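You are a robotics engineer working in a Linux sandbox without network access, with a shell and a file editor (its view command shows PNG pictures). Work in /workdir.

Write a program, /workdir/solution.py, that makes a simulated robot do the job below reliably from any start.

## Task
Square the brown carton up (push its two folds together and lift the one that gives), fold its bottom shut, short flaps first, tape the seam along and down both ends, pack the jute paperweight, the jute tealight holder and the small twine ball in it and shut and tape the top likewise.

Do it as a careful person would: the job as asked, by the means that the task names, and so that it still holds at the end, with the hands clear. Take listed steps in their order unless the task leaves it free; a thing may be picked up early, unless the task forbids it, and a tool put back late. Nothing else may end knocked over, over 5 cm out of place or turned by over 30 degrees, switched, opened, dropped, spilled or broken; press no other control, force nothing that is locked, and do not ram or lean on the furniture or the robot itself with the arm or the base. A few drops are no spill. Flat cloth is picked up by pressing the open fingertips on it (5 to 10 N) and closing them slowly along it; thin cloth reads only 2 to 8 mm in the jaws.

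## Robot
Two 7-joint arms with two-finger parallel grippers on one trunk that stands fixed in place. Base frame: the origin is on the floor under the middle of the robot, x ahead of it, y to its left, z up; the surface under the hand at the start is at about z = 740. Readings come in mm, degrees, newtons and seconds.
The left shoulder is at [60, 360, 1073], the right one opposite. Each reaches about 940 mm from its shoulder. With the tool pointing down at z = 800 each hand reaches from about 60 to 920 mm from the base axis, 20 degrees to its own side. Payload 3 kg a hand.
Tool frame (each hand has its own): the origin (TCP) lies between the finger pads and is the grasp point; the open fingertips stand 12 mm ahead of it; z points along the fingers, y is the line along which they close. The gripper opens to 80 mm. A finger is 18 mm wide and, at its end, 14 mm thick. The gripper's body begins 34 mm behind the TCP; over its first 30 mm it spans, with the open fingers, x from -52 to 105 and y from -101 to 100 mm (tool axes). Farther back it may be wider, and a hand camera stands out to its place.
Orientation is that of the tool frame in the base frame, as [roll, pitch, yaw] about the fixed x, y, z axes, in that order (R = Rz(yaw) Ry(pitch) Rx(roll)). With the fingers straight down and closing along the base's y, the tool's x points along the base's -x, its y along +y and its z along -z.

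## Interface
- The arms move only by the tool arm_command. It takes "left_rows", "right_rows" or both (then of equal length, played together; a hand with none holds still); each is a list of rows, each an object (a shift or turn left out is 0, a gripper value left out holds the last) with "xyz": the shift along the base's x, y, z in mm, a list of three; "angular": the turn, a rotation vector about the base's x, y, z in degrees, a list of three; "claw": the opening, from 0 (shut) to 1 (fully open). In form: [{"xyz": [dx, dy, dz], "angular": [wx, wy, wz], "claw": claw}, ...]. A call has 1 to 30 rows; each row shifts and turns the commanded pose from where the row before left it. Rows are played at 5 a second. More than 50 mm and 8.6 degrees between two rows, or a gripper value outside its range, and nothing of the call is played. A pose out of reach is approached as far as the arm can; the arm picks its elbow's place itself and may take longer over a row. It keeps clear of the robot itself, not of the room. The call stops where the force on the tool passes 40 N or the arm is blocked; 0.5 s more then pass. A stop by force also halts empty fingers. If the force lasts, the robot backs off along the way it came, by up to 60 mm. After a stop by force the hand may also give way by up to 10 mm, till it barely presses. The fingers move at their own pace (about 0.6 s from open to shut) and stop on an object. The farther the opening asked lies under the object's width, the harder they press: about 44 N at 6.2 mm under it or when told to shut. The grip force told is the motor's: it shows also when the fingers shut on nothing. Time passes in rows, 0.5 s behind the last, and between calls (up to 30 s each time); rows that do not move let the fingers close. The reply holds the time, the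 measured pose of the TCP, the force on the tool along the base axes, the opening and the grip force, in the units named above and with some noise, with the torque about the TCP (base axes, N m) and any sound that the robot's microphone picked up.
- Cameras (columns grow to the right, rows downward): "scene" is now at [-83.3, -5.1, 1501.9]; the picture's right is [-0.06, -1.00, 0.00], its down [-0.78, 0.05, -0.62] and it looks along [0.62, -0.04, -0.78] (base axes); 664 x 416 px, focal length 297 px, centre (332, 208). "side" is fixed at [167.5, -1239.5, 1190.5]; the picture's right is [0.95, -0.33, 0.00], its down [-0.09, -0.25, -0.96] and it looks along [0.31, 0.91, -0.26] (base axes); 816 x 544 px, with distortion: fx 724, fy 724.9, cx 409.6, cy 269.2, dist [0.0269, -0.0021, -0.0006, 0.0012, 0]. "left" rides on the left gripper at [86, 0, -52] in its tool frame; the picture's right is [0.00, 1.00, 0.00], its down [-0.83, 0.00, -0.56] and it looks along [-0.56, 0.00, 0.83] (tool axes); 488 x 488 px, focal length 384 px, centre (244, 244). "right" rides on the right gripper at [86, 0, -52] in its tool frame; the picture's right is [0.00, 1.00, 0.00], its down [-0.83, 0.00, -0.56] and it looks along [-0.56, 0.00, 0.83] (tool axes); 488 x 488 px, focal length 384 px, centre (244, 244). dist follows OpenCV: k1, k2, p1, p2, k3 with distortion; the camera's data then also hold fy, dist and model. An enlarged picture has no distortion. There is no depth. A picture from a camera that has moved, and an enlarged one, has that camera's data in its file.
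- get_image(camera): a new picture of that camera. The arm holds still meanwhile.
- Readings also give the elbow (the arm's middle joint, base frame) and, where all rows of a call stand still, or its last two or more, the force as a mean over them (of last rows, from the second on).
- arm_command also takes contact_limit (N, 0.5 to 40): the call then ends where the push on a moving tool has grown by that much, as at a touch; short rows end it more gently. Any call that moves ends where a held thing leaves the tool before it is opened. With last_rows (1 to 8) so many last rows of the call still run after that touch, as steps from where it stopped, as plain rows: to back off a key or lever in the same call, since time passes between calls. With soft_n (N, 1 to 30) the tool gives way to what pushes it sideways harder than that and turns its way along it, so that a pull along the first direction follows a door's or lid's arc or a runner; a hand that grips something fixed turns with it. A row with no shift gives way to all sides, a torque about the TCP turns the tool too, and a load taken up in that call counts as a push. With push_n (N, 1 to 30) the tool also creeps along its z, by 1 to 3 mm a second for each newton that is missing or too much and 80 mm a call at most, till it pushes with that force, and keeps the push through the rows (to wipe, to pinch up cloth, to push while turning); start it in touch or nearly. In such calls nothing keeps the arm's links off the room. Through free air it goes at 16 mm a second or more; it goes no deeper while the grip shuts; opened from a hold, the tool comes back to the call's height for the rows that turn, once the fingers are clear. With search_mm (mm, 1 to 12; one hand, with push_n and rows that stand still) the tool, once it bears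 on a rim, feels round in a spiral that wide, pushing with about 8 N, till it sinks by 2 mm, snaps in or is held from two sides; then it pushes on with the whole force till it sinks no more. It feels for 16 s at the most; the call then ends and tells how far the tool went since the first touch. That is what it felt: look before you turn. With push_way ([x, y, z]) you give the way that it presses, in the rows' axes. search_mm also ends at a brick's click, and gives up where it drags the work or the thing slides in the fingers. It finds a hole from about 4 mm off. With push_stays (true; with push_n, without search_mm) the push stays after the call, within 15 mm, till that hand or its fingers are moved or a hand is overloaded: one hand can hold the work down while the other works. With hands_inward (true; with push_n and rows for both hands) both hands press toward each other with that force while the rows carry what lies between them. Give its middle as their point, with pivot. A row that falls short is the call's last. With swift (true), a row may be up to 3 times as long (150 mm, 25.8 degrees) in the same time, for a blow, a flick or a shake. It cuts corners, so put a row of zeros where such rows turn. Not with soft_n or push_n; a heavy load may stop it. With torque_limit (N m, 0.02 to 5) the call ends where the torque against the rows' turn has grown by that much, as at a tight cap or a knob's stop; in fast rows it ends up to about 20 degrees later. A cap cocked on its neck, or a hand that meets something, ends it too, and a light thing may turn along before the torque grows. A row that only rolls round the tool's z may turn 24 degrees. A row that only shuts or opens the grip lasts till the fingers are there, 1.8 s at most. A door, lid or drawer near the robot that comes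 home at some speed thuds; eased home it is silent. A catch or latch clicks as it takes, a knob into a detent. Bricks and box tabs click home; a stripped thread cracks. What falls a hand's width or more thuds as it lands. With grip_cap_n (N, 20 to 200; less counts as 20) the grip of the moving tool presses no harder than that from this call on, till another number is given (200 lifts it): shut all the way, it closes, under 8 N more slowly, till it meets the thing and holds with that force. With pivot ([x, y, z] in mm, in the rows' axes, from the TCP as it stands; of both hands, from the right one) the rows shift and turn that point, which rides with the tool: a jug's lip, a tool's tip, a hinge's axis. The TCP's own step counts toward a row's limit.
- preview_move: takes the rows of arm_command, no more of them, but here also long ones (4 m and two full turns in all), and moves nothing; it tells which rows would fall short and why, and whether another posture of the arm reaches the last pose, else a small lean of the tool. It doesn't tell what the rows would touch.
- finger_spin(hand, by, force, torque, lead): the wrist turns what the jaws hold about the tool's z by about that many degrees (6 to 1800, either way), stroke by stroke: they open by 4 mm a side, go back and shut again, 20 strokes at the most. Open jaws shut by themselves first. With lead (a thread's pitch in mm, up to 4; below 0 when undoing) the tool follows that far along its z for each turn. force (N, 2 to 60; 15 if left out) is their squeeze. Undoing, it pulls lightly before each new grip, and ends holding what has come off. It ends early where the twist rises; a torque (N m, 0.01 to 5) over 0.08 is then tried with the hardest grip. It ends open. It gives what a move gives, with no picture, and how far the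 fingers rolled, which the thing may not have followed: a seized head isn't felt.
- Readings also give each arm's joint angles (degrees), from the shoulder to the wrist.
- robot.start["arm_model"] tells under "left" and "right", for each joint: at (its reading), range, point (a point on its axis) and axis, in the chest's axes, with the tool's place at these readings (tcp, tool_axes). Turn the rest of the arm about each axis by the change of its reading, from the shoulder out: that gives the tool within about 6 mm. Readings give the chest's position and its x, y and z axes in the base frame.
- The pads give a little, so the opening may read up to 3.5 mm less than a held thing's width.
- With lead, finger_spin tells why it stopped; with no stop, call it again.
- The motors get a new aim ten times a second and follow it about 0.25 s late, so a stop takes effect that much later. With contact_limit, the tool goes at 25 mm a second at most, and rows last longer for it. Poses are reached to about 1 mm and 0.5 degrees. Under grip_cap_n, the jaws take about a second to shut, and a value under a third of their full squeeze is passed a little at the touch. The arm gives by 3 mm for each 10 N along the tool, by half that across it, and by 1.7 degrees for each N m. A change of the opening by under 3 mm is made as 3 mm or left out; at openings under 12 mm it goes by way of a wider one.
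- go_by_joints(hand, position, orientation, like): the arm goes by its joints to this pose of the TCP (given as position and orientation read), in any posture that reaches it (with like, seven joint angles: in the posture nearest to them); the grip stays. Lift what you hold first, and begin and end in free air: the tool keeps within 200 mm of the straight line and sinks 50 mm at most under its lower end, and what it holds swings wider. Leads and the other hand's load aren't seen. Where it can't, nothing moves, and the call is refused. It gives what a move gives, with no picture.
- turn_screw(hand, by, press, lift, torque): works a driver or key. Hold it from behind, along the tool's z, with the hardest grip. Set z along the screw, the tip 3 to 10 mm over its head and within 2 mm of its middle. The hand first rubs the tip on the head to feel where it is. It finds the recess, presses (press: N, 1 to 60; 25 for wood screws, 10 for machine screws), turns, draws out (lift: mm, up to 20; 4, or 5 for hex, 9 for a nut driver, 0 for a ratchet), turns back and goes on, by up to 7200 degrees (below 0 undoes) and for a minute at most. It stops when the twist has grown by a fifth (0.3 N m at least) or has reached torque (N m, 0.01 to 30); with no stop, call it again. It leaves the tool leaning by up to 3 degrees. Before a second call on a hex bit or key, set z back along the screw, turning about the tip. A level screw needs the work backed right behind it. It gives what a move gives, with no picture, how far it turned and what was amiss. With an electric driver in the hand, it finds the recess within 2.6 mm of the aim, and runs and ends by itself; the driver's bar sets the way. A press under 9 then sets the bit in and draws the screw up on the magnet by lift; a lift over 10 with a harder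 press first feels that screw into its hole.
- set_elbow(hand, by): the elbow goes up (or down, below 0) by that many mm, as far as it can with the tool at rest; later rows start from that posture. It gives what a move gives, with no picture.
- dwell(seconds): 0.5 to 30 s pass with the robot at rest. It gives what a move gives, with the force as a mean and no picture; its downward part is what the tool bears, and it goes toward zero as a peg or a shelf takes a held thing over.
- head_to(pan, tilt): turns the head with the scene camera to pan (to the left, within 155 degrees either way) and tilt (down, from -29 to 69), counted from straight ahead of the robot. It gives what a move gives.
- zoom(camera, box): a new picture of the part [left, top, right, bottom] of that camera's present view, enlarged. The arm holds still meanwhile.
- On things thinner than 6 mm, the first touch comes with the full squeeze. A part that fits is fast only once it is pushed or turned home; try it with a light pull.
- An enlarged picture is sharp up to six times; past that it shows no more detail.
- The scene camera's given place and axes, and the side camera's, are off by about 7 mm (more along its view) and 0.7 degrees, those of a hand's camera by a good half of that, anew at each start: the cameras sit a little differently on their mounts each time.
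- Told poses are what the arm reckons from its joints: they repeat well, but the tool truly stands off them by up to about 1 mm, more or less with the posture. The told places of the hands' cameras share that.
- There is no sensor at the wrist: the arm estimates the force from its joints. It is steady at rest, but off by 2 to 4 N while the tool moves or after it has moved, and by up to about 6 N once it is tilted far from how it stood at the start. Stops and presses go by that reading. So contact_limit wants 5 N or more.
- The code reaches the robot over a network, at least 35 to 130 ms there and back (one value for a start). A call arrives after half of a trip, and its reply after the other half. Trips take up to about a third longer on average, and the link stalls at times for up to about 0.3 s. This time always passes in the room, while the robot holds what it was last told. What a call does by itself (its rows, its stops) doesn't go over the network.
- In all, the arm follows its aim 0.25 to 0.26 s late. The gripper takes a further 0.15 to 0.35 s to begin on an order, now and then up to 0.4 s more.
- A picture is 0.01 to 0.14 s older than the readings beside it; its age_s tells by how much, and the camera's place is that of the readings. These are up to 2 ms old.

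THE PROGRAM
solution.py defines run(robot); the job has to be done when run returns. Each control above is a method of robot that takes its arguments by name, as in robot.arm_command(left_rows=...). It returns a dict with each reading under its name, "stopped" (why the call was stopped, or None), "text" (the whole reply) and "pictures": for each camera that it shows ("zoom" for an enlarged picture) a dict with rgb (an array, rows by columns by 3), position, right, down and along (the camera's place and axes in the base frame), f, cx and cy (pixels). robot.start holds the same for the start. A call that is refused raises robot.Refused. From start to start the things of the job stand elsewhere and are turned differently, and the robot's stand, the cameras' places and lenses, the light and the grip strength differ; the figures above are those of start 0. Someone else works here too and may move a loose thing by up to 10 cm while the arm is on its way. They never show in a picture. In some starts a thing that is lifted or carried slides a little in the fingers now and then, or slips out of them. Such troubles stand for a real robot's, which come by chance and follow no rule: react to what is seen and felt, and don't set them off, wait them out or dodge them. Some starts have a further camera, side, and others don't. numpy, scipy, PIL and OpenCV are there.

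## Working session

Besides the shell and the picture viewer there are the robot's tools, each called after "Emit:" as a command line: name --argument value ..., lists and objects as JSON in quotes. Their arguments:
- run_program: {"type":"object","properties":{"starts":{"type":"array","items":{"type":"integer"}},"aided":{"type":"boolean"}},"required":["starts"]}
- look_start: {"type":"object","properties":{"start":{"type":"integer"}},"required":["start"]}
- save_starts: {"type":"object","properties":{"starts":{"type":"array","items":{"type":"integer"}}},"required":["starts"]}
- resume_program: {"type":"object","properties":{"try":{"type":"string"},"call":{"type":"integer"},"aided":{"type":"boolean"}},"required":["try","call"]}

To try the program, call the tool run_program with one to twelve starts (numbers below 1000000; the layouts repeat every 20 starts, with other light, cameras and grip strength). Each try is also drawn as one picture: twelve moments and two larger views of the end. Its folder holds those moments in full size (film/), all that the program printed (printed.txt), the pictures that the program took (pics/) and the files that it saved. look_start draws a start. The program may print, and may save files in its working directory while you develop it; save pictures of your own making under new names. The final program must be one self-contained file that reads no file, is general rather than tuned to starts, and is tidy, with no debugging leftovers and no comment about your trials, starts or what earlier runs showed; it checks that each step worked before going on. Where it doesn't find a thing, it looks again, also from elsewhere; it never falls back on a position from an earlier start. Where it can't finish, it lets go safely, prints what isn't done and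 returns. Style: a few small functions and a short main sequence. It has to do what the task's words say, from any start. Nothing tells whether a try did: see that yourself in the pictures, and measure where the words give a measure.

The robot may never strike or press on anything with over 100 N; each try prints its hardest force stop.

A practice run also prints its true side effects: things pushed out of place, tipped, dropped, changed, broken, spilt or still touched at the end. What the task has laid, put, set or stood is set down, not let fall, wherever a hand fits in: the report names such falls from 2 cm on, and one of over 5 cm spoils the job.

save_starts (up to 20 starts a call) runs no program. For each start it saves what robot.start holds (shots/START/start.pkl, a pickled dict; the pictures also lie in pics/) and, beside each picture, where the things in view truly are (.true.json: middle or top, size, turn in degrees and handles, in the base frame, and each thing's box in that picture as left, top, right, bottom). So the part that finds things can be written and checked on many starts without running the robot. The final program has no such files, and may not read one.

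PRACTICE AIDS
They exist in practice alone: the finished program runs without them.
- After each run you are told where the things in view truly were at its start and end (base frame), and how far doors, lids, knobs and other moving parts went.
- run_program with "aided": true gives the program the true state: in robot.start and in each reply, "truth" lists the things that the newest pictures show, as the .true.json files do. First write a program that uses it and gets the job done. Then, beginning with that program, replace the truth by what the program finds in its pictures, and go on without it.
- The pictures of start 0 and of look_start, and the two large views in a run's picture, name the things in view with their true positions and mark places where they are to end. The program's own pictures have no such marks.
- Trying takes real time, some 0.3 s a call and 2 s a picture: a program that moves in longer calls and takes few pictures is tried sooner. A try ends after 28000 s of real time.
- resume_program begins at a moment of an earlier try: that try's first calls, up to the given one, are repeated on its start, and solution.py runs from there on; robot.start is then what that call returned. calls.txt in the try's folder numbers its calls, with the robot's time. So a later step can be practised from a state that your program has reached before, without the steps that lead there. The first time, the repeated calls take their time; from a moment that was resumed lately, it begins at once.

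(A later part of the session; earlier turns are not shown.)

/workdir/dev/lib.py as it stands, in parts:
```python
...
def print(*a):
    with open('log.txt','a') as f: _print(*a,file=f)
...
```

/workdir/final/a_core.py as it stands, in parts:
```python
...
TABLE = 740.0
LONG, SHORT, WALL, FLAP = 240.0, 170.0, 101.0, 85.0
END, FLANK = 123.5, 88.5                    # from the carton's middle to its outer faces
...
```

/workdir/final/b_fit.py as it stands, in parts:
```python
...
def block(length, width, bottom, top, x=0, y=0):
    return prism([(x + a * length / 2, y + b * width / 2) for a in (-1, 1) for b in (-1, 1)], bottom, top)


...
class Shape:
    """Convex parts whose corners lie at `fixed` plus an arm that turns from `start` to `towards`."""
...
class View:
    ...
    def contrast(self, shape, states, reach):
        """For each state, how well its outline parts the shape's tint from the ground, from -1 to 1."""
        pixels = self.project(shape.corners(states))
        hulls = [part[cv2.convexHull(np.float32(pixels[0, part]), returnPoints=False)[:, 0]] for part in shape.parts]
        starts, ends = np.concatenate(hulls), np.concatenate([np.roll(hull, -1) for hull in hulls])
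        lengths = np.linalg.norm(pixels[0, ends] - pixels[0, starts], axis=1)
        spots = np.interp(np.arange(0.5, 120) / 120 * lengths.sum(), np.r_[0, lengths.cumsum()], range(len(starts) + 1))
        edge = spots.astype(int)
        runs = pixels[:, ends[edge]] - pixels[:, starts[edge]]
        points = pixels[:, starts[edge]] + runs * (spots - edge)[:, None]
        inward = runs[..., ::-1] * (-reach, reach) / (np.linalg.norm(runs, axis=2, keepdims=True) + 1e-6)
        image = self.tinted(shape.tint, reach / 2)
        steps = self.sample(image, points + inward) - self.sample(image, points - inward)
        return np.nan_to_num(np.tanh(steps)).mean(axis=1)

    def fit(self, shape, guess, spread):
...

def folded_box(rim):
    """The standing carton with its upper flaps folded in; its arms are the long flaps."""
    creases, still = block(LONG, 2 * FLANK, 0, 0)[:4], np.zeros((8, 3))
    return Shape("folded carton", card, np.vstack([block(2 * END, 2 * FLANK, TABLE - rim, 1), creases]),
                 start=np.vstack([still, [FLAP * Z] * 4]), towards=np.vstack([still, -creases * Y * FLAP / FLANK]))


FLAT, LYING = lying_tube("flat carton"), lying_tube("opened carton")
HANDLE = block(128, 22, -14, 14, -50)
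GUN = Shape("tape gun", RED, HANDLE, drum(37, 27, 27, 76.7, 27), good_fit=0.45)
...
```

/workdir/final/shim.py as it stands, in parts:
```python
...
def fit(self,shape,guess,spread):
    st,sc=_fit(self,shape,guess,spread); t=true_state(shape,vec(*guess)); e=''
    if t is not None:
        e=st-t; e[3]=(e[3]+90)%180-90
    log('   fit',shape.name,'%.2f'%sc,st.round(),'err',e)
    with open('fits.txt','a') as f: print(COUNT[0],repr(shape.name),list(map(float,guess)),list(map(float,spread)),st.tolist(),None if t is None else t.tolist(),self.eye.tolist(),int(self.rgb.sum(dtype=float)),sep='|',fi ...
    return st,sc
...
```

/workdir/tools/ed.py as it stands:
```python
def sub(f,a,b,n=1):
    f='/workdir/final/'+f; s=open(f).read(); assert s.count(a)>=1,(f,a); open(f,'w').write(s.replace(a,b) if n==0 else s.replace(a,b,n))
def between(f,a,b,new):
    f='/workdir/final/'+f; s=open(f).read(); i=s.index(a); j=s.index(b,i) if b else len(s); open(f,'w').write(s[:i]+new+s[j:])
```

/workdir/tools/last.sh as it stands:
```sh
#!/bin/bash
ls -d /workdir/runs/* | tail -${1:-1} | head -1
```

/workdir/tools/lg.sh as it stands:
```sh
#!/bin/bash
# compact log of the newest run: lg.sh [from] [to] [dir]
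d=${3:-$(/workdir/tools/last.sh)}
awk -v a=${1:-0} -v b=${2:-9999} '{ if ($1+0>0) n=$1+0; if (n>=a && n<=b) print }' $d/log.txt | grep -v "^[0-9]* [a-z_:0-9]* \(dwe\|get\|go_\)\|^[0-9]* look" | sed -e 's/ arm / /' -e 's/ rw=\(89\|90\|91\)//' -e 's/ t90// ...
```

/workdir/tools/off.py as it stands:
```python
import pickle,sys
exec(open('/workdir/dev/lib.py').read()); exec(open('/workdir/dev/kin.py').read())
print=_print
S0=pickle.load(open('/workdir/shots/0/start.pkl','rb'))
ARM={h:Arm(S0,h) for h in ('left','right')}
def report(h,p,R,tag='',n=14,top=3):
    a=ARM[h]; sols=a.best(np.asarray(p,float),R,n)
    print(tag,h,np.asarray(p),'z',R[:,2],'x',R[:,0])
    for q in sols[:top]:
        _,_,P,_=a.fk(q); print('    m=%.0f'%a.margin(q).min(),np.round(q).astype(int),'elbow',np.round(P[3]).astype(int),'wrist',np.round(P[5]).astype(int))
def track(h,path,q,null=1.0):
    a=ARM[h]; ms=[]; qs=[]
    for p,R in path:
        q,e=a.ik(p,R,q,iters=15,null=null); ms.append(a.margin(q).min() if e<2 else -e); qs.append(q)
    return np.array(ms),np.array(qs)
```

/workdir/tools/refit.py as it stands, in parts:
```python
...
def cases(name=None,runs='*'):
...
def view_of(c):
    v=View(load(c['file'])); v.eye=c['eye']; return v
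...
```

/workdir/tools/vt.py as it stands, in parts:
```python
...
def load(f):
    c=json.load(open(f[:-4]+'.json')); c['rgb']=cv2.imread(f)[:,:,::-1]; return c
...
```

```bash
cd /workdir; grep -h -i -B3 -A2 "thud" runs/066_start18/log.txt runs/065_start12/log.txt | sed -e 's/ arm / /' | cut -c1-230; for r in 070_start9 070_start14 070_start19; do echo "-- $r"; grep -n "DROP\|thud\|TROUBLE" runs/$r/log.txt | cut -c1-150; done; ls runs/070_start9 runs/070_start9/film
```

```text
470 put_gun_back:802 R[388 -543 1131] F[1 8 -4] w22.1 | pap[407 -141 764] tea[410 -312 767] twi[406 -235 764] C[473 -234 792] y-90 t90
471 put_gun_back:803 dwe L[306 -191 822] F[0 3 11] w80.0 R[388 -542 1131] F[1 8 -4] w22.1 | pap[407 -141 764] tea[410 -312 767] twi[406 -235 764] C[473 -234 792] y-90 t90
472 put_gun_back:803 R[388 -542 1131] F[1 8 -4] w22.1 | pap[407 -141 764] tea[410 -312 767] twi[406 -235 764] C[473 -234 792] y-90 t90
473 put_gun_back:803 R[441 -564 987] F[0 -1 1] w0.0 | pap[407 -141 764] tea[410 -312 767] twi[406 -235 764] C[473 -234 792] y-90 t90 HEARD thud STOP stopped in row 15 (right hand): the held thing left the tool; the commanded pose 
TROUBLE the was stopped (stopped in row 15 (right hand): the held thing left the tool; the commanded pose is now the measured one)
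474 let_go:938 dwe L[306 -191 822] F[-1 2 0] w80.0 R[441 -564 987] F[0 -1 1] w0.0 | pap[407 -141 764] tea[410 -312 767] twi[406 -235 764] C[473 -234 792] y-90 t90
--
511 hold_shut:760 L[304 -192 822] F[-1 4 11] w80.0 | pap[407 -141 764] tea[410 -312 767] twi[406 -235 764] C[473 -234 792] y-90 t90
   pressed 6.8 g 0.2 T [-69 -60  28]
512 lay_tape:774 R[485 -589 922] F[-2 -1 -4] w22.0 | pap[407 -141 764] tea[410 -312 767] twi[406 -235 764] C[473 -234 792] y-90 t90
513 roll:766 R[423 -549 1058] F[0 3 0] w0.0 | pap[407 -141 764] tea[410 -312 767] twi[406 -235 764] C[473 -234 792] y-90 t90 HEARD thud, thud, thud STOP stopped in row 9 (right hand): the held thing left the tool; the commanded po
514 put_gun_back:803 R[423 -549 1080] F[1 3 -1] w0.0 | pap[407 -141 764] tea[410 -312 767] twi[406 -235 764] C[473 -234 792] y-90 t90
515 put_gun_back:803 go_ R[350 -600 1080] F[1 1 0] w0.0 | pap[407 -141 764] tea[410 -312 767] twi[406 -235 764] C[473 -234 792] y-90 t90
-- 070_start9
250:213 arm R[472 -550 915] F[0 -1 0] w80.0 | bbf=50 Fbf=50 rw=88 C[414 -205 872] y-90 t89 HEARD thud
259:DROP low7 home [ 592. -533.] unseen
294:DROPFAIL low9 the tape gun was not found
295:TROUBLE the tape gun was not found
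-- 070_start14
289:DROP low7 home [ 509. -496.] unseen
334:DROP low9 home [ 509. -496.] unseen
370:311 arm R[484 -494 1035] F[0 -1 -2] w79.7 | rw=92 C[266 -6 870] y-77 t87 HEARD thud
379:DROP r3 home [ 509. -496.] unseen
404:DROPFAIL r6 the hand met the gun
405:TROUBLE the hand met the gun
480:DROPFAIL r9 the tape gun was not found
481:TROUBLE the tape gun was not found
-- 070_start19
244:TROUBLE the arm was stopped (stopped in row 9 (left hand): the force on the tool passed its limit at 45 N (the readings are from after the stop); 
276:TROUBLE a long flap was missed
295:TROUBLE the arm was stopped (stopped in row 9 (left hand): the force on the tool passed its limit at 53 N (the readings are from after the stop); 
334:DROP low7 home [ 506. -574.] unseen
379:DROP low9 home [ 506. -574.] unseen
414:DROPFAIL r3 the tape gun was not found
415:TROUBLE the tape gun was not found
runs/070_start9:
calls.txt
eyes_1.pkl
eyes_118.pkl
eyes_146.pkl
eyes_161.pkl
eyes_197.pkl
eyes_52.pkl
film
film.png
fits.txt
joints.txt
log.txt
pics
printed.txt
solution.py

runs/070_start9/film:
00_0s.png
01_13s.png
02_41s.png
03_66s.png
04_90s.png
05_116s.png
06_154s.png
07_194s.png
08_247s.png
09_314s.png
10_427s.png
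11_446s.png
```

```bash
cd /workdir && tools/lg.sh 205 245 runs/070_start9 | cut -c1-150; echo; tools/lg.sh 300 385 runs/070_start14 | cut -c1-150
```

```text
   fit tape gun 0.84 [ 592. -533.  766.    5.    0.] err [ 1.  -1.4 -4.9  0.2  0. ]
207 grasp_handle:786 R[592 -533 873] F[0 0 0] w44.0 | bbf=50 Fbf=50 rw=88 C[414 -205 872] y-90 t89
208 grasp_handle:787 R[592 -532 777] F[-1 -1 0] w44.0 
209 grasp_handle:788 R[592 -532 774] F[-1 0 -1] w44.0 
210 grasp_handle:789 R[592 -532 774] F[-1 -1 -3] w22.0 
212 R[472 -550 916] F[-1 -1 -4] w22.0 
213 R[472 -550 915] F[0 -1 0] w80.0 | bbf=50 Fbf=50 rw=88 C[414 -205 872] y-90 t89 HEARD thud
214 dwe L[350 600 1081] F[1 0 0] w80.0 R[472 -550 915] F[0 -1 0] w80.0 | bbf=50 Fbf=50 rw=88 C[414 -205 872] y-90 t89
215 dwe L[350 600 1081] F[1 0 0] w80.0 R[472 -550 915] F[0 -1 0] w80.0 
216 R[472 -550 1080] F[1 0 -1] w80.0 
217 go_ R[350 -600 1080] F[0 -2 0] w80.0 | Fbf=50 rw=88 C[414 -205 872] y-90 t89
218 R[350 -600 1080] F[1 -1 0] w80.0 
DROP low7 home [ 592. -533.] unseen
   fit tape gun 0.17 [ 754. -347.  770.   12.    0.] err 
   fit tape gun 0.17 [ 826. -274.  770.   91.    0.] err 
   fit tape gun 0.31 [ 445. -603.  770.  -90.    0.] err 
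   fit tape gun 0.11 [ 420. -658.  770.  -97.    0.] err 
   fit tape gun 0.17 [ 481. -761.  770. -154.    0.] err 
   fit tape gun 0.38 [ 441. -607.  770.  -87.    0.] err 
   fit tape gun 0.11 [ 423. -656.  770.  -96.    0.] err 
   fit tape gun 0.16 [ 478. -765.  770. -163.    0.] err 
   fit tape gun 0.36 [ 441. -604.  770.  -88.    0.] err 
   fit tape gun 0.37 [ 440. -607.  770.  -88.    0.] err 
234 find:398 R[436 -634 1094] F[-1 0 0] w80.0 | rw=88 C[414 -205 872] y-90 t89
236 find:398 R[350 -600 1080] F[0 1 0] w80.0 | Fbf=50 rw=88 C[414 -205 872] y-90 t89
237 search:384 hea 
   fit tape gun 0.38 [ 424. -598.  770.  -86.    0.] err 
239 search:384 hea 
   fit tape gun 0.32 [ 422. -348.  770.  -88.    0.] err 
241 search:384 hea 
   fit tape gun 0.36 [ 420. -594.  770.  -86.    0.] err 
DROPFAIL low9 the tape gun was not found
TROUBLE the tape gun was not found
244 let_go:1057 R[350 -600 1080] F[0 1 0] w80.0 
245 let_go:1058 R[350 -599 1110] F[1 -1 -2] w80.0 

   fit tape gun 0.89 [ 509. -498.  770.    0.    0.] err 
   fit tape gun 0.65 [ 511. -498.  770.   -1.    0.] err 
   fit tape gun 0.36 [ 512. -494.  770.    5.    0.] err 
   fit tape gun 0.85 [ 509. -497.  766.    0.    0.] err [ 0.8  0.5 -4.9  0.1  0. ]
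305 grasp_handle:786 R[510 -497 873] F[-1 0 0] w44.0 | bbf=51 Fbf=50 lbf=88 rbf=88 C[313 -174 872] y-90 t89
306 grasp_handle:787 R[510 -496 777] F[-1 0 -1] w44.0 
307 grasp_handle:788 R[510 -497 773] F[-1 0 0] w44.0 
308 grasp_handle:789 R[509 -497 773] F[-1 0 1] w22.0 
310 R[485 -494 1035] F[0 0 -6] w22.0 
311 R[484 -494 1035] F[0 -1 -2] w79.7 | rw=92 C[266 -6 870] y-77 t87 HEARD thud
312 dwe L[350 600 1080] F[-1 -3 0] w79.8 R[484 -494 1035] F[0 -1 -2] w79.7 | rw=92 C[263 6 870] y-76 t87
313 dwe L[350 600 1080] F[-1 -3 0] w79.8 R[484 -494 1035] F[0 -1 -2] w79.7 
314 R[484 -495 1080] F[0 0 -2] w79.7 | C[263 6 870] y-76 t87
315 go_ R[350 -600 1081] F[-1 0 1] w79.7 
316 R[350 -600 1081] F[-1 0 0] w79.7 
DROP r3 home [ 509. -496.] unseen
   fit tape gun 0.27 [ 446. -234.  770.  -81.    0.] err 
   fit tape gun 0.30 [ 476. -226.  770.  -63.    0.] err 
   fit tape gun 0.37 [ 469. -273.  770.  102.    0.] err 
   fit tape gun 0.32 [ 425. -100.  770.  104.    0.] err [-3.7 98.6  0.   6.   0. ]
   fit tape gun 0.39 [ 425. -100.  770.  104.    0.] err [-3.7 98.7  0.   5.8  0. ]
   fit tape gun 0.61 [ 452. -195.  770.  -74.    0.] err [23.3  3.7  0.   7.7  0. ]
   fit tape gun 0.29 [ 439. -205.  770.  -85.    0.] err [10.4 -6.3  0.  -2.8  0. ]
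   fit tape gun 0.35 [ 456. -201.  770.  -75.    0.] err [27.6 -3.   0.   7.3  0. ]
   fit tape gun 0.76 [ 447. -201.  770.  -79.    0.] err [19.1 -2.6  0.   2.8  0. ]
   fit tape gun 0.66 [ 449. -201.  766.  -78.    0.] err [20.9 -2.3 -5.   4.1  0. ]
332 topple_gun:828 R[410 -289 966] F[-1 0 1] w30.2 | bbf=51 Fbf=50 rw=92 C[263 6 870] y-76 t87
333 topple_gun:829 R[410 -289 855] F[0 0 0] w30.2 | bbf=51 Fbf=50 rw=92 C[263 6 870] y-76 t87 STOP stopped in row 9 (right hand): the force on the too
DROPFAIL r6 the hand met the gun
TROUBLE the hand met the gun
335 let_go:1057 R[409 -288 855] F[-1 0 1] w46.2 | bbf=51 Fbf=50 rw=92 C[263 6 870] y-76 t87
336 let_go:1058 R[409 -288 886] F[-1 -1 0] w46.2 
337 let_go:1060 R[409 -289 1080] F[-1 0 0] w46.2 
339 let_go:1060 R[350 -599 1080] F[-1 -1 1] w46.2 | C[263 6 870] y-76 t87
341 let_go:1057 L[350 600 1080] F[-1 -2 0] w79.8 
342 let_go:1058 L[350 600 1109] F[0 -2 0] w79.8 
343 let_go:1060 L[350 600 1109] F[-1 -2 0] w79.8 
345 let_go:1060 L[350 599 1080] F[-1 -1 2] w79.8 
   fit tape gun 0.27 [ 447. -234.  770.  -80.    0.] err 
   fit tape gun 0.29 [ 477. -226.  770.  -62.    0.] err 
   fit tape gun 0.37 [ 468. -270.  770.  102.    0.] err 
   fit tape gun 0.32 [ 425. -111.  770.  105.    0.] err [-2.6 87.1  0.   6.5  0. ]
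   fit tape gun 0.38 [422. -98. 770. 105.   0.] err [-5.9 99.4  0.   6.2  0. ]
   fit tape gun 0.62 [ 451. -194.  770.  -74.    0.] err [23.2  4.1  0.   7.4  0. ]
   fit tape gun 0.30 [ 438. -204.  770.  -83.    0.] err [10.3 -6.1  0.  -2.2  0. ]
   fit tape gun 0.36 [ 454. -195.  770.  -73.    0.] err [26.4  2.9  0.   7.5  0. ]
   fit tape gun 0.74 [ 447. -200.  770.  -78.    0.] err [19.2 -2.7  0.   3.   0. ]
   fit tape gun 0.65 [ 449. -200.  766.  -77.    0.] err [21.  -2.4 -5.   3.9  0. ]
358 topple_gun:828 R[409 -289 966] F[-1 2 0] w29.8 | bbf=51 Fbf=50 rw=92 C[263 6 870] y-76 t87
359 topple_gun:829 R[410 -289 846] F[-2 1 0] w29.8 
360 topple_gun:830 R[495 -269 846] F[-2 0 0] w29.8 
361 release_handle:795 R[495 -269 846] F[-2 0 0] w43.6 
362 release_handle:796 R[494 -269 946] F[-2 0 -1] w43.7 
363 release_handle:797 R[555 -269 996] F[0 1 -1] w43.7 
   fit tape gun 0.19 [ 341. -605.  770.  -90.    0.] err 
   fit tape gun 0.17 [ 756. -226.  770.   89.    0.] err 
   fit tape gun 0.28 [ 350. -614.  770.   88.    0.] err 
   fit tape gun 0.13 [ 327. -616.  770.  -91.    0.] err 
   fit tape gun 0.13 [ 328. -618.  770.   91.    0.] err 
   fit tape gun 0.36 [ 338. -619.  770.   89.    0.] err 
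   fit tape gun 0.16 [ 433. -720.  770.    0.    0.] err 
   fit tape gun 0.17 [ 432. -720.  770.    0.    0.] err 
   fit tape gun 0.33 [ 337. -619.  770.   89.    0.] err 
   fit tape gun 0.35 [ 341. -618.  766.   89.    0.] err 
376 find:398 R[330 -589 1093] F[-1 2 0] w79.7 | C[263 6 870] y-76 t87
378 find:398 R[350 -600 1080] F[-1 1 0] w79.7 
379 search:384 hea 
   fit tape gun 0.38 [ 322. -601.  770.   89.    0.] err 
381 search:384 hea 
   fit tape gun 0.27 [ 576. -339.  770.  114.    0.] err 
383 search:384 hea 
   fit tape gun 0.38 [ 323. -603.  770.   87.    0.] err 
DROPFAIL r9 the tape gun was not found
TROUBLE the tape gun was not found
```

View /workdir/runs/070_start14/film.png

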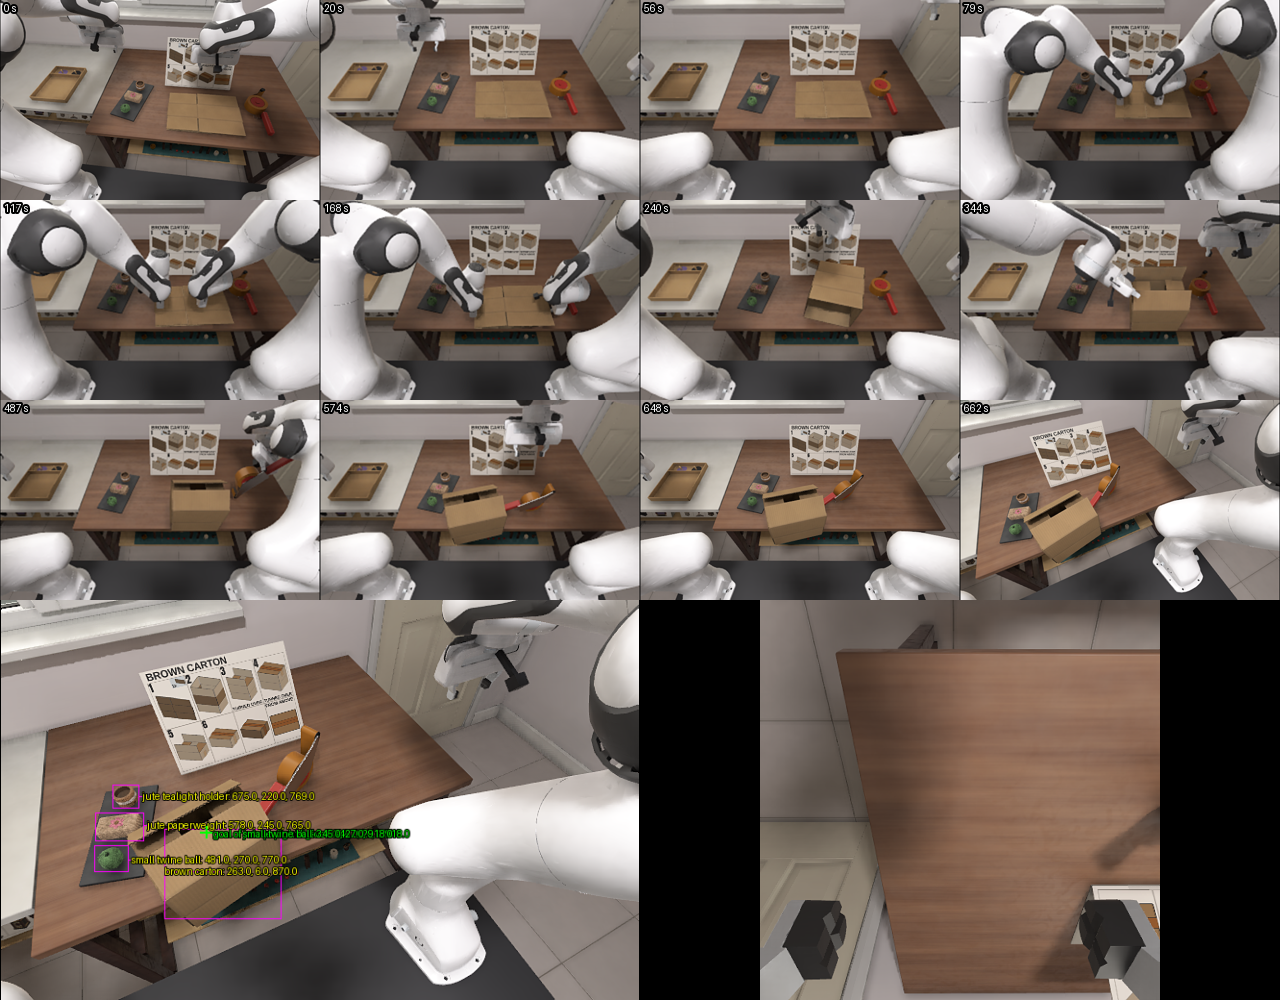

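```bash
cd /workdir && python3 -c "import numba; print('numba')" 2>&1 | tail -1; which gcc g++ cc; nproc; cat tools/dry.py | head -60; python3 -c "
import json; d=json.load(open('tools/layouts.json')); print(type(d), d[0] if isinstance(d,list) else list(d.items())[0])" | cut -c1-900
```

```text
ModuleNotFoundError: No module named 'numba'
2
exec(open('/workdir/tools/off.py').read())
import importlib.util
sp=importlib.util.spec_from_file_location('sol','/workdir/solution.py'); S=importlib.util.module_from_spec(sp); sp.loader.exec_module(S)
def ik(h,T,q,it=100):
    q,e=ARM[h].ik(T[:3,3],T[:3,:3],np.array(q,float),iters=it); return q,e
def opts(h,T,tag=''):
    print(tag,h,[ (np.round(q).astype(int).tolist(),int(ARM[h].margin(q).min())) for q in ARM[h].best(T[:3,3],T[:3,:3],12)[:3]])
<class 'dict'> ('0', {'O': [547.5436675217296, -150.2352570542696], 'yaw': -83.08877288097533, 'gun': [623.460215991899, -620.693109395271, -0.2918783872622385], 'board': [496.0, 182.0, 20.0], 'foot': 690, 'things': {'jute paperweight': [496.0, 182.0, 20.0], 'jute tealight holder': [530.0, 88.0, 20.0], 'small twine ball': [462.0, 276.0, 20.0]}})which: no gcc in (/usr/local/sbin:/usr/local/bin:/usr/sbin:/usr/bin:/sbin:/bin)
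which: no g++ in (/usr/local/sbin:/usr/local/bin:/usr/sbin:/usr/bin:/sbin:/bin)
which: no cc in (/usr/local/sbin:/usr/local/bin:/usr/sbin:/usr/bin:/sbin:/bin)
```

```bash
cd /workdir && cat tools/vt.py tools/ed.py; ls runs/070_start14/pics | tail -30 | tr '\n' ' '
```

```text
import sys,json,pickle,time,glob
sys.path.insert(0,'/workdir')
exec(open('/workdir/final/a_core.py').read()+open('/workdir/final/b_fit.py').read())
np.set_printoptions(precision=1,suppress=True,linewidth=200)
def load(f):
    c=json.load(open(f[:-4]+'.json')); c['rgb']=cv2.imread(f)[:,:,::-1]; return c
def draw(v,shape,st,im=None,k=1,col=(0,255,0)):
    if im is None: im=cv2.resize(np.uint8(v.rgb[:,:,::-1]),None,fx=k,fy=k,interpolation=cv2.INTER_CUBIC)
    px=(v.project(shape.corners(st[None]))[0]+.5)*k-.5
    for p in shape.parts: cv2.polylines(im,[np.int32(cv2.convexHull(np.float32(px[p]))*16)],True,col,1,cv2.LINE_AA,4)
    return im
def grid(ims,cols,k=1):
    ims=list(ims)+[ims[0]*0]*(-len(ims)%cols)
    return cv2.resize(np.vstack([np.hstack(ims[i:i+cols]) for i in range(0,len(ims),cols)]),None,fx=k,fy=k,interpolation=cv2.INTER_AREA)
def sub(f,a,b,n=1):
    f='/workdir/final/'+f; s=open(f).read(); assert s.count(a)>=1,(f,a); open(f,'w').write(s.replace(a,b) if n==0 else s.replace(a,b,n))
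def between(f,a,b,new):
    f='/workdir/final/'+f; s=open(f).read(); i=s.index(a); j=s.index(b,i) if b else len(s); open(f,'w').write(s[:i]+new+s[j:])
367_right.json 367_right.png 370_right.json 370_right.png 374_right.json 374_right.png 377_right.json 377_right.png 394_right.json 394_right.png 398_right.json 398_right.png 401_right.json 401_right.png 404_right.json 404_right.png 413_right.json 413_right.png 416_right.json 416_right.png 420_right.json 420_right.png 423_right.json 423_right.png 428_scene.json 428_scene.png 430_scene.json 430_scene.png 432_scene.json 432_scene.png 
```

```bash
cd /workdir && cat tools/refit.py && python3 - <<'P'
exec(open('/workdir/tools/ed.py').read())
sub('b_fit.py','''np.arange(0.5, 120) / 120 * lengths.sum(), np.r_[0, lengths.cumsum()], range(len(starts) + 1))
''','''np.arange(0.5, 160) / 160 * lengths.sum(), np.r_[0, lengths.cumsum()], range(len(starts) + 1))
''')
sub('b_fit.py','''        return np.nan_to_num(np.tanh(steps)).mean(axis=1)
''','''        outer = [all(cv2.pointPolygonTest(np.float32(pixels[0, hull]), point, True) < 1 for hull in hulls)
                 for point in points[0]]
        return np.nan_to_num(np.tanh(steps[:, outer])).mean(axis=1)
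''')
between('b_fit.py','def folded_box','FLAT, LYING','''def folded_box(rim):
    """The standing carton with its upper short flaps folded in; its arms are the long flaps."""
    sides = np.repeat([0, 0, 0, -1, 0, 1], 4)[:, None]
    return Shape("folded carton", card, block(2 * END, 2 * FLANK, TABLE - rim, 1),
                 *(block(LONG, 3, 0, 0, y=87 * side) for side in (-1, 1)),
                 start=FLAP * abs(sides) * Z, towards=-FLAP * sides * Y)


''')
P
```

```text
exec(open('/workdir/tools/vt.py').read())
import os,re
def cases(name=None,runs='*'):
    out=[]
    for d in sorted(glob.glob('/workdir/runs/'+runs)):
        if not os.path.exists(d+'/fits.txt'): continue
        cache=d+'/sums.json'
        if not os.path.exists(cache): json.dump({str(int(cv2.imread(f).sum(dtype=float))):f for f in glob.glob(d+'/pics/*.png')},open(cache,'w'))
        pics=json.load(open(cache))
        for l in open(d+'/fits.txt'):
            w=l.strip().split('|')
            if len(w)<8: continue
            c,n,g,s,st,t,eye,h=w; n=eval(n)
            if (name and n!=name) or t=='None' or h not in pics: continue
            eye=np.array(eval(eye)); c=int(c)
            out.append(dict(run=d,call=c,name=n,guess=vec(*eval(g)),spread=vec(*eval(s)),state=vec(*eval(st)),truth=vec(*eval(t)),eye=eye,file=pics[h]))
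    return out
def view_of(c):
    v=View(load(c['file'])); v.eye=c['eye']; return v
if __name__=='__main__':
    ims=[]
    for c in cases('open carton','05[1-9]*'):
        v=view_of(c); sh=open_tube(c['guess'][2]); t=c['truth']
        print(c['file'][-30:],c['state']-t,[round(float(v.contrast(sh,s[None],2)[0]),2) for s in(c['state'],t)])
        im=cv2.cvtColor(np.uint8(np.clip(v.tinted(card,1)*50+80,0,255)),cv2.COLOR_GRAY2BGR)
        ims.append(draw(v,sh,t,draw(v,sh,c['state'],im,col=(0,0,255))))
    cv2.imwrite('/workdir/view/a.png',grid(ims[1:4],3))
```

```bash
cd /workdir && cat > /tmp/f1.py <<'P'
import sys; sys.argv=['x']; __name__='x'
exec(open('/workdir/tools/refit.py').read())
cs=cases('folded carton','06[56]*')[::3]+cases('folded carton','070*')
for c in cs:
    v=view_of(c); sh=folded_box(c['guess'][2]); t=c['truth']
    if v.rgb.shape[0]!=488: continue
    t0=time.time(); st,sc=v.fit(sh,c['guess'],c['spread'])
    e=st-t; o=c['state']-t; e[3]=(e[3]+90)%180-90; o[3]=(o[3]+90)%180-90
    print(c['run'][-11:],c['call'],'%.2f'%sc,e[:4],int(st[4]),'| old',o[:4],int(c['state'][4]),'%.1fs'%(time.time()-t0))
P
python3 /tmp/f1.py
```

```text
065_start10 211 0.66 [-0.7  0.5  0.2 -0.2] 86 | old [-0.5  0.7 -0.6 -0.1] 86 0.5s
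065_start10 302 0.68 [ 0.7 -0.1  2.4 -0.6] 82 | old [ 0.6 -0.3  1.4 -0.6] 84 0.4s
065_start10 458 0.73 [ 1.8 -0.5 -0.8  0.5] 52 | old [ 1.9 -1.2 -2.1  0.5] 53 0.4s
065_start10 564 0.76 [ 1.8  0.3  0.3 -0.2] 80 | old [ 2.   0.4 -1.5  0.1] 81 0.4s
065_start11 298 0.67 [-0.2  0.1  1.7 -0. ] 80 | old [-0.1 -0.1  0.2 -0.1] 82 0.4s
065_start12 185 0.67 [ 0.7 -1.   1.1 -0. ] 52 | old [ 0.4 -1.   1.4 -0. ] 83 0.5s
/065_start3 210 0.65 [2.2 2.2 0.  0.3] 52 | old [ 2.2  2.1 -2.7  0.4] 52 0.4s
/065_start3 423 0.75 [ 2.2  1.4 -0.9 -0.3] 51 | old [ 2.5  1.2 -3.3 -0.3] 51 0.4s
/065_start8 230 0.57 [ 1.4  0.1 -0.1 -0.1] 50 | old [1.1 0.6 0.4 0.1] 84 0.4s
/065_start8 321 0.72 [ 0.9  1.5 -1.4 -0.4] 80 | old [ 1.2  1.6 -2.8 -0.6] 80 0.4s
/065_start9 256 0.67 [-1.2  0.7  0.9 -0.2] 81 | old [-1.   0.7 -0.  -0.4] 81 0.4s
/065_start9 459 0.76 [ 1.1  0.7 -0.3  0.2] 81 | old [ 1.1  0.3 -1.3  0.2] 83 0.4s
066_start13 301 0.65 [-0.4  1.1  2.6  0.2] 80 | old [-0.2  0.8  1.4  0.1] 81 0.4s
066_start14 208 0.64 [-2.7  0.6 -0.2  0.2] 52 | old [-2.5 -0.1 -1.1  0.3] 54 0.4s
066_start15 186 0.65 [-1.5 -0.1  1.1  0.1] 53 | old [-1.6  0.2  1.   0.2] 83 0.4s
066_start15 393 0.67 [-0.9 -1.   0.   0.1] 51 | old [-1.1 -0.4  0.1  0. ] 83 0.4s
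066_start16 293 0.71 [ 0.5 -0.6  0.9  0.1] 79 | old [ 0.5 -0.9  0.5  0.1] 82 0.5s
066_start16 494 0.73 [ 0.2 -0.7 -0.1 -0.4] 79 | old [ 0.2 -0.7 -0.9 -0.3] 82 0.4s
066_start17 345 0.67 [-1.1  0.5  3.2  0.3] 80 | old [-0.9  0.5  1.8  0.3] 81 0.4s
066_start17 570 0.74 [ 0.7 -0.2  0.6  0.4] 80 | old [ 0.6 -0.4 -0.2  0.4] 82 0.4s
066_start18 292 0.72 [ 0.2  1.   0.1 -0.3] 79 | old [ 0.2  0.7 -0.4 -0.2] 82 0.4s
066_start18 531 0.75 [ 0.2  1.5 -0.2 -0.4] 80 | old [ 0.2  1.4 -1.2 -0.4] 84 0.4s
/066_start8 234 0.46 [ 1.4 -1.5  0.5  0. ] 83 | old [ 1.4 -1.3  0.2 -0.1] 83 0.4s
/066_start8 337 0.73 [ 0.6 -0.6 -0.3 -0.2] 81 | old [ 1.2 -0.9 -2.3 -0.3] 83 0.4s
/066_start8 584 0.70 [ 1.7 -0.9  0.1 -0.3] 82 | old [ 1.8 -1.  -1.  -0.4] 84 0.4s
070_start14 223 0.64 [-2.1  0.5  0.2  0.1] 52 | old [-2.1  1.1  0.1  0.1] 80 0.4s
070_start19 223 0.43 [-1.1  1.7 -5.   0.2] 24 | old [ 0.2  6.1 -5.   0.6] 55 0.4s
070_start19 231 0.55 [ 3.1 -0.9 -3.9  0.2] 0 | old [ 5.2 16.9 -5.   0.2] 0 0.5s
070_start19 251 0.48 [-1.1 -0.3 -4.5  0.3] 26 | old [-1.1 -6.4 -5.   0.3] 55 0.4s
/070_start9 197 0.63 [-1.2  2.5 -0.1  0.3] 51 | old [-1.   3.8 -1.3  0.3] 79 0.4s
```

```bash
cd /workdir && sed -n '/^def put_gun_back/,/^def flank/p' dev/final_066/c_steps.py | head -24; grep -n "shift(z=150)" dev/final_066/c_steps.py; cat tools/off.py | head -70
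```

```text
def put_gun_back(arms, box, grip):
    if arms.width(RIGHT) > 15:
        arms.settle(RIGHT)
        arms.rise(max(0, box[2, 3] + 280 - arms.aim[RIGHT][2, 3]), RIGHT, exact=False)
        arms.go(RIGHT, box @ roller(260, 110, 64), exact=False)
    arms.put_back(RIGHT, grip)


def flank_finger(side, reach):
242:    arms.go(RIGHT, shift(z=150) @ grip, jaws=44)
import pickle,sys
exec(open('/workdir/dev/lib.py').read()); exec(open('/workdir/dev/kin.py').read())
print=_print
S0=pickle.load(open('/workdir/shots/0/start.pkl','rb'))
ARM={h:Arm(S0,h) for h in ('left','right')}
def report(h,p,R,tag='',n=14,top=3):
    a=ARM[h]; sols=a.best(np.asarray(p,float),R,n)
    print(tag,h,np.asarray(p),'z',R[:,2],'x',R[:,0])
    for q in sols[:top]:
        _,_,P,_=a.fk(q); print('    m=%.0f'%a.margin(q).min(),np.round(q).astype(int),'elbow',np.round(P[3]).astype(int),'wrist',np.round(P[5]).astype(int))
def track(h,path,q,null=1.0):
    a=ARM[h]; ms=[]; qs=[]
    for p,R in path:
        q,e=a.ik(p,R,q,iters=15,null=null); ms.append(a.margin(q).min() if e<2 else -e); qs.append(q)
    return np.array(ms),np.array(qs)
```

```bash
cd /workdir && cat > tools/drop.py <<'P'
import numpy as np
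from scipy.spatial.transform import Rotation as Ro
def ring(cx,cy,r,zs,n): return [(cx+r*np.cos(a),cy+r*np.sin(a),z) for a in np.arange(n)*2*np.pi/n for z in zs]
PT=np.array([(x,y,z) for x in(-114,14) for y in(-11,11) for z in(-19,19)]+ring(76.7,27,53,(-24,24),20)+ring(182,-33,12.5,(-26,26),6)+[(171,-7,26),(171,-7,-26)]+[(x,y,-30) for x,y in((5,-12),(5,20),(100,40),(190,-15),(190,-42),(100,-30))]+ring(76.7,27,20,(28,),4),float)/1e3
MS=[(.05,(-85,0,0)),(.05,(-15,0,0))]+[(.2/8,p) for p in ring(76.7,27,42,(-14,14),4)]+[(.06,(50,0,-28)),(.06,(150,-15,-28)),(.06,(182,-33,0))]
m=np.array([a for a,_ in MS]); P=np.array([p for _,p in MS],float)/1e3; M=m.sum(); C=m@P/M; d=P-C
I=sum(mi*(di@di*np.eye(3)-np.outer(di,di)) for mi,di in zip(m,d)); Ii=np.linalg.inv(I).astype('f4'); I=I.astype('f4'); B=(PT-C).astype('f4')
def drop(T,mu=.8,t=1.8,dt=5e-4,seed=0):
    """T: (N,4,4) gun poses in mm, table z=0. returns start com, final com, extreme xy (min,max), final R"""
    rs=np.random.default_rng(seed); N=len(T)
    R=(Ro.from_rotvec(rs.normal(0,.05,(N,3))).as_matrix()@T[:,:3,:3]).astype('f4'); x=(T[:,:3,3]/1e3+T[:,:3,:3]@C).astype('f4'); x0=x.copy()
    v=np.zeros((N,3),'f4'); w=rs.normal(0,.5,(N,3)).astype('f4'); lo=x.copy(); hi=x.copy()
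    for i in range(int(t/dt)):
        z=x[:,2:3]+R[:,2,:]@B.T; n,k=np.nonzero(z<0); F=np.zeros((N,3),'f4'); Q=np.zeros((N,3),'f4')
        if len(n):
            r=np.einsum('nij,nj->ni',R[n],B[k]); u=v[n]+np.cross(w[n],r); cnt=np.bincount(n,minlength=N)[n]**.5
            fn=np.maximum(0,-z[n,k]*2500-u[:,2]*45)/cnt; s=np.hypot(u[:,0],u[:,1])+1e-9; ft=np.minimum(mu*fn,s*60/cnt)
            f=np.stack([-ft*u[:,0]/s,-ft*u[:,1]/s,fn],1); np.add.at(F,n,f); np.add.at(Q,n,np.cross(r,f))
        v+=dt*(F/M); v[:,2]-=9.81*dt
        wb=np.einsum('nji,nj->ni',R,w); qb=np.einsum('nji,nj->ni',R,Q)
        wb+=dt*(qb-np.cross(wb,wb@I))@Ii; w=np.einsum('nij,nj->ni',R,wb)
        x+=dt*v; R+=dt*np.cross(w[:,:,None],R,axis=1)
        if i%10==0: R=1.5*R-.5*R@R.transpose(0,2,1)@R; lo=np.minimum(lo,x); hi=np.maximum(hi,x)
    return x0*1e3,x*1e3,lo*1e3,hi*1e3,R
if __name__=='__main__':
    rolls=(0,30,50,70,90,110); pits=(0,20,40,60,80); hs=(20,100,200); K=12; T=[]
    for h in hs:
        for p in pits:
            for r in rolls:
                t=np.eye(4); t[:3,:3]=Ro.from_euler('xy',(r,p),degrees=True).as_matrix(); t[2,3]=h-(PT@t[2,:3]).min()*1e3; T+=[t]*K
    x0,x,lo,hi,R=drop(np.array(T)); D=(x-x0).reshape(3,5,6,K,3); E=(abs(R[:,2,2])<.5).reshape(3,5,6,K); U=(R[:,2,2]<-.5).reshape(3,5,6,K)
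    print('com',C*1e3,'cells: dx(nose),dy(roll side) max|d| edge/over of 12; cols roll',rolls)
    for a,h in enumerate(hs):
        for b,p in enumerate(pits): print('h%3d p%2d'%(h,p),' | '.join('%4d %4d %3d %2d/%-2d'%(*D[a,b,c,:,:2].mean(0),np.hypot(*D[a,b,c,:,:2].T).max(),E[a,b,c].sum(),U[a,b,c].sum()) for c in range(6)))
P
time python3 tools/drop.py
```

```text
com [69.29166667  5.25       -7.        ] cells: dx(nose),dy(roll side) max|d| edge/over of 12; cols roll (0, 30, 50, 70, 90, 110)
h 20 p 0    0    0   1  0/0  |   -2   15  19  0/0  |   -2   29  32  0/0  |   -5   -3  38 10/0  |   -4    0   8 12/0  |  -10   63  74  1/0 
h 20 p20  -15   -1  22  0/0  |  -21   13  38  0/0  |  -23   28  45  0/0  |  -28  -11  36 12/0  |  -28    0  40 12/0  |  -33   18  75 10/0 
h 20 p40  -52    1  62  0/0  |  -53   20  71  0/0  |  -67   32  85  0/0  |  -67  -17  76 12/0  |  -62    0  74 12/0  |  -74   45 111  4/0 
h 20 p60 -118   20 157  1/0  | -108   42 139  0/0  |  -93   57 140  1/0  | -102  -34 129 12/0  | -107   -1 114 12/0  | -107   45 135 12/0 
h 20 p80  -47  169 185 12/0  |   53  179 206 12/0  |  100  159 207 12/0  |  153   72 213 12/0  |  196   20 207 12/0  |  169  -32 215 12/0 
h100 p 0   -1    0   7  0/0  |    0   21  23  0/0  |   -3   29  33  0/0  |   -3   -8  40 11/0  |   -4    0  10 12/0  |   -9   63  75  1/0 
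h100 p20  -19    0  32  0/0  |  -23   17  39  0/0  |  -30   32  58  0/0  |  -32   -2  53 10/0  |  -28    0  41 12/0  |  -34   31  81  7/0 
h100 p40  -60    0  83  0/0  |  -66   15  82  0/0  |  -68   37  85  0/0  |  -64    5  88  9/0  |  -62    1  78 12/0  |  -74   44 114  5/0 
h100 p60 -124   17 150  0/0  | -110   42 158  0/0  |  -89   91 208  1/0  | -104  -20 125 10/0  | -104    2 120 12/0  | -101   50 132 10/0 
h100 p80  -32  167 189 12/0  |    5  149 196  9/0  |  133  138 206 12/0  |  142  114 213 11/0  |  170   20 218 12/0  |  191  -39 214 12/0 
h200 p 0    0    1  12  0/0  |    0   24  31  0/0  |   -4   30  37  0/0  |   -5    3  43  9/0  |   -2    0   8 12/0  |   -8   70  77  0/0 
h200 p20  -16   -1  41  0/0  |  -21   15  45  0/0  |  -29   27  83  1/0  |  -28   10  64  7/0  |  -26   -2  51 12/0  |  -44   43  86  4/0 
h200 p40  -72    0 103  0/0  |  -72   30 109  0/0  |  -72   38 104  0/0  |  -77   -5 100 10/0  |  -75   -3  91 12/0  |  -81   52 114  4/0 
h200 p60 -124   13 146  0/0  | -117   44 157  0/0  |  -72   58 219  2/0  |  -93    0 123  9/0  |  -88   14 219 11/0  |  -82   27 222  8/1 
h200 p80  -62  164 198 12/0  |   28  163 216 10/0  |   32  136 217  9/0  |  160  106 216 12/0  |  197   33 227 12/0  |  168  -25 217 12/0 
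real	0m9.070s
user	0m9.176s
sys	0m0.096s
```

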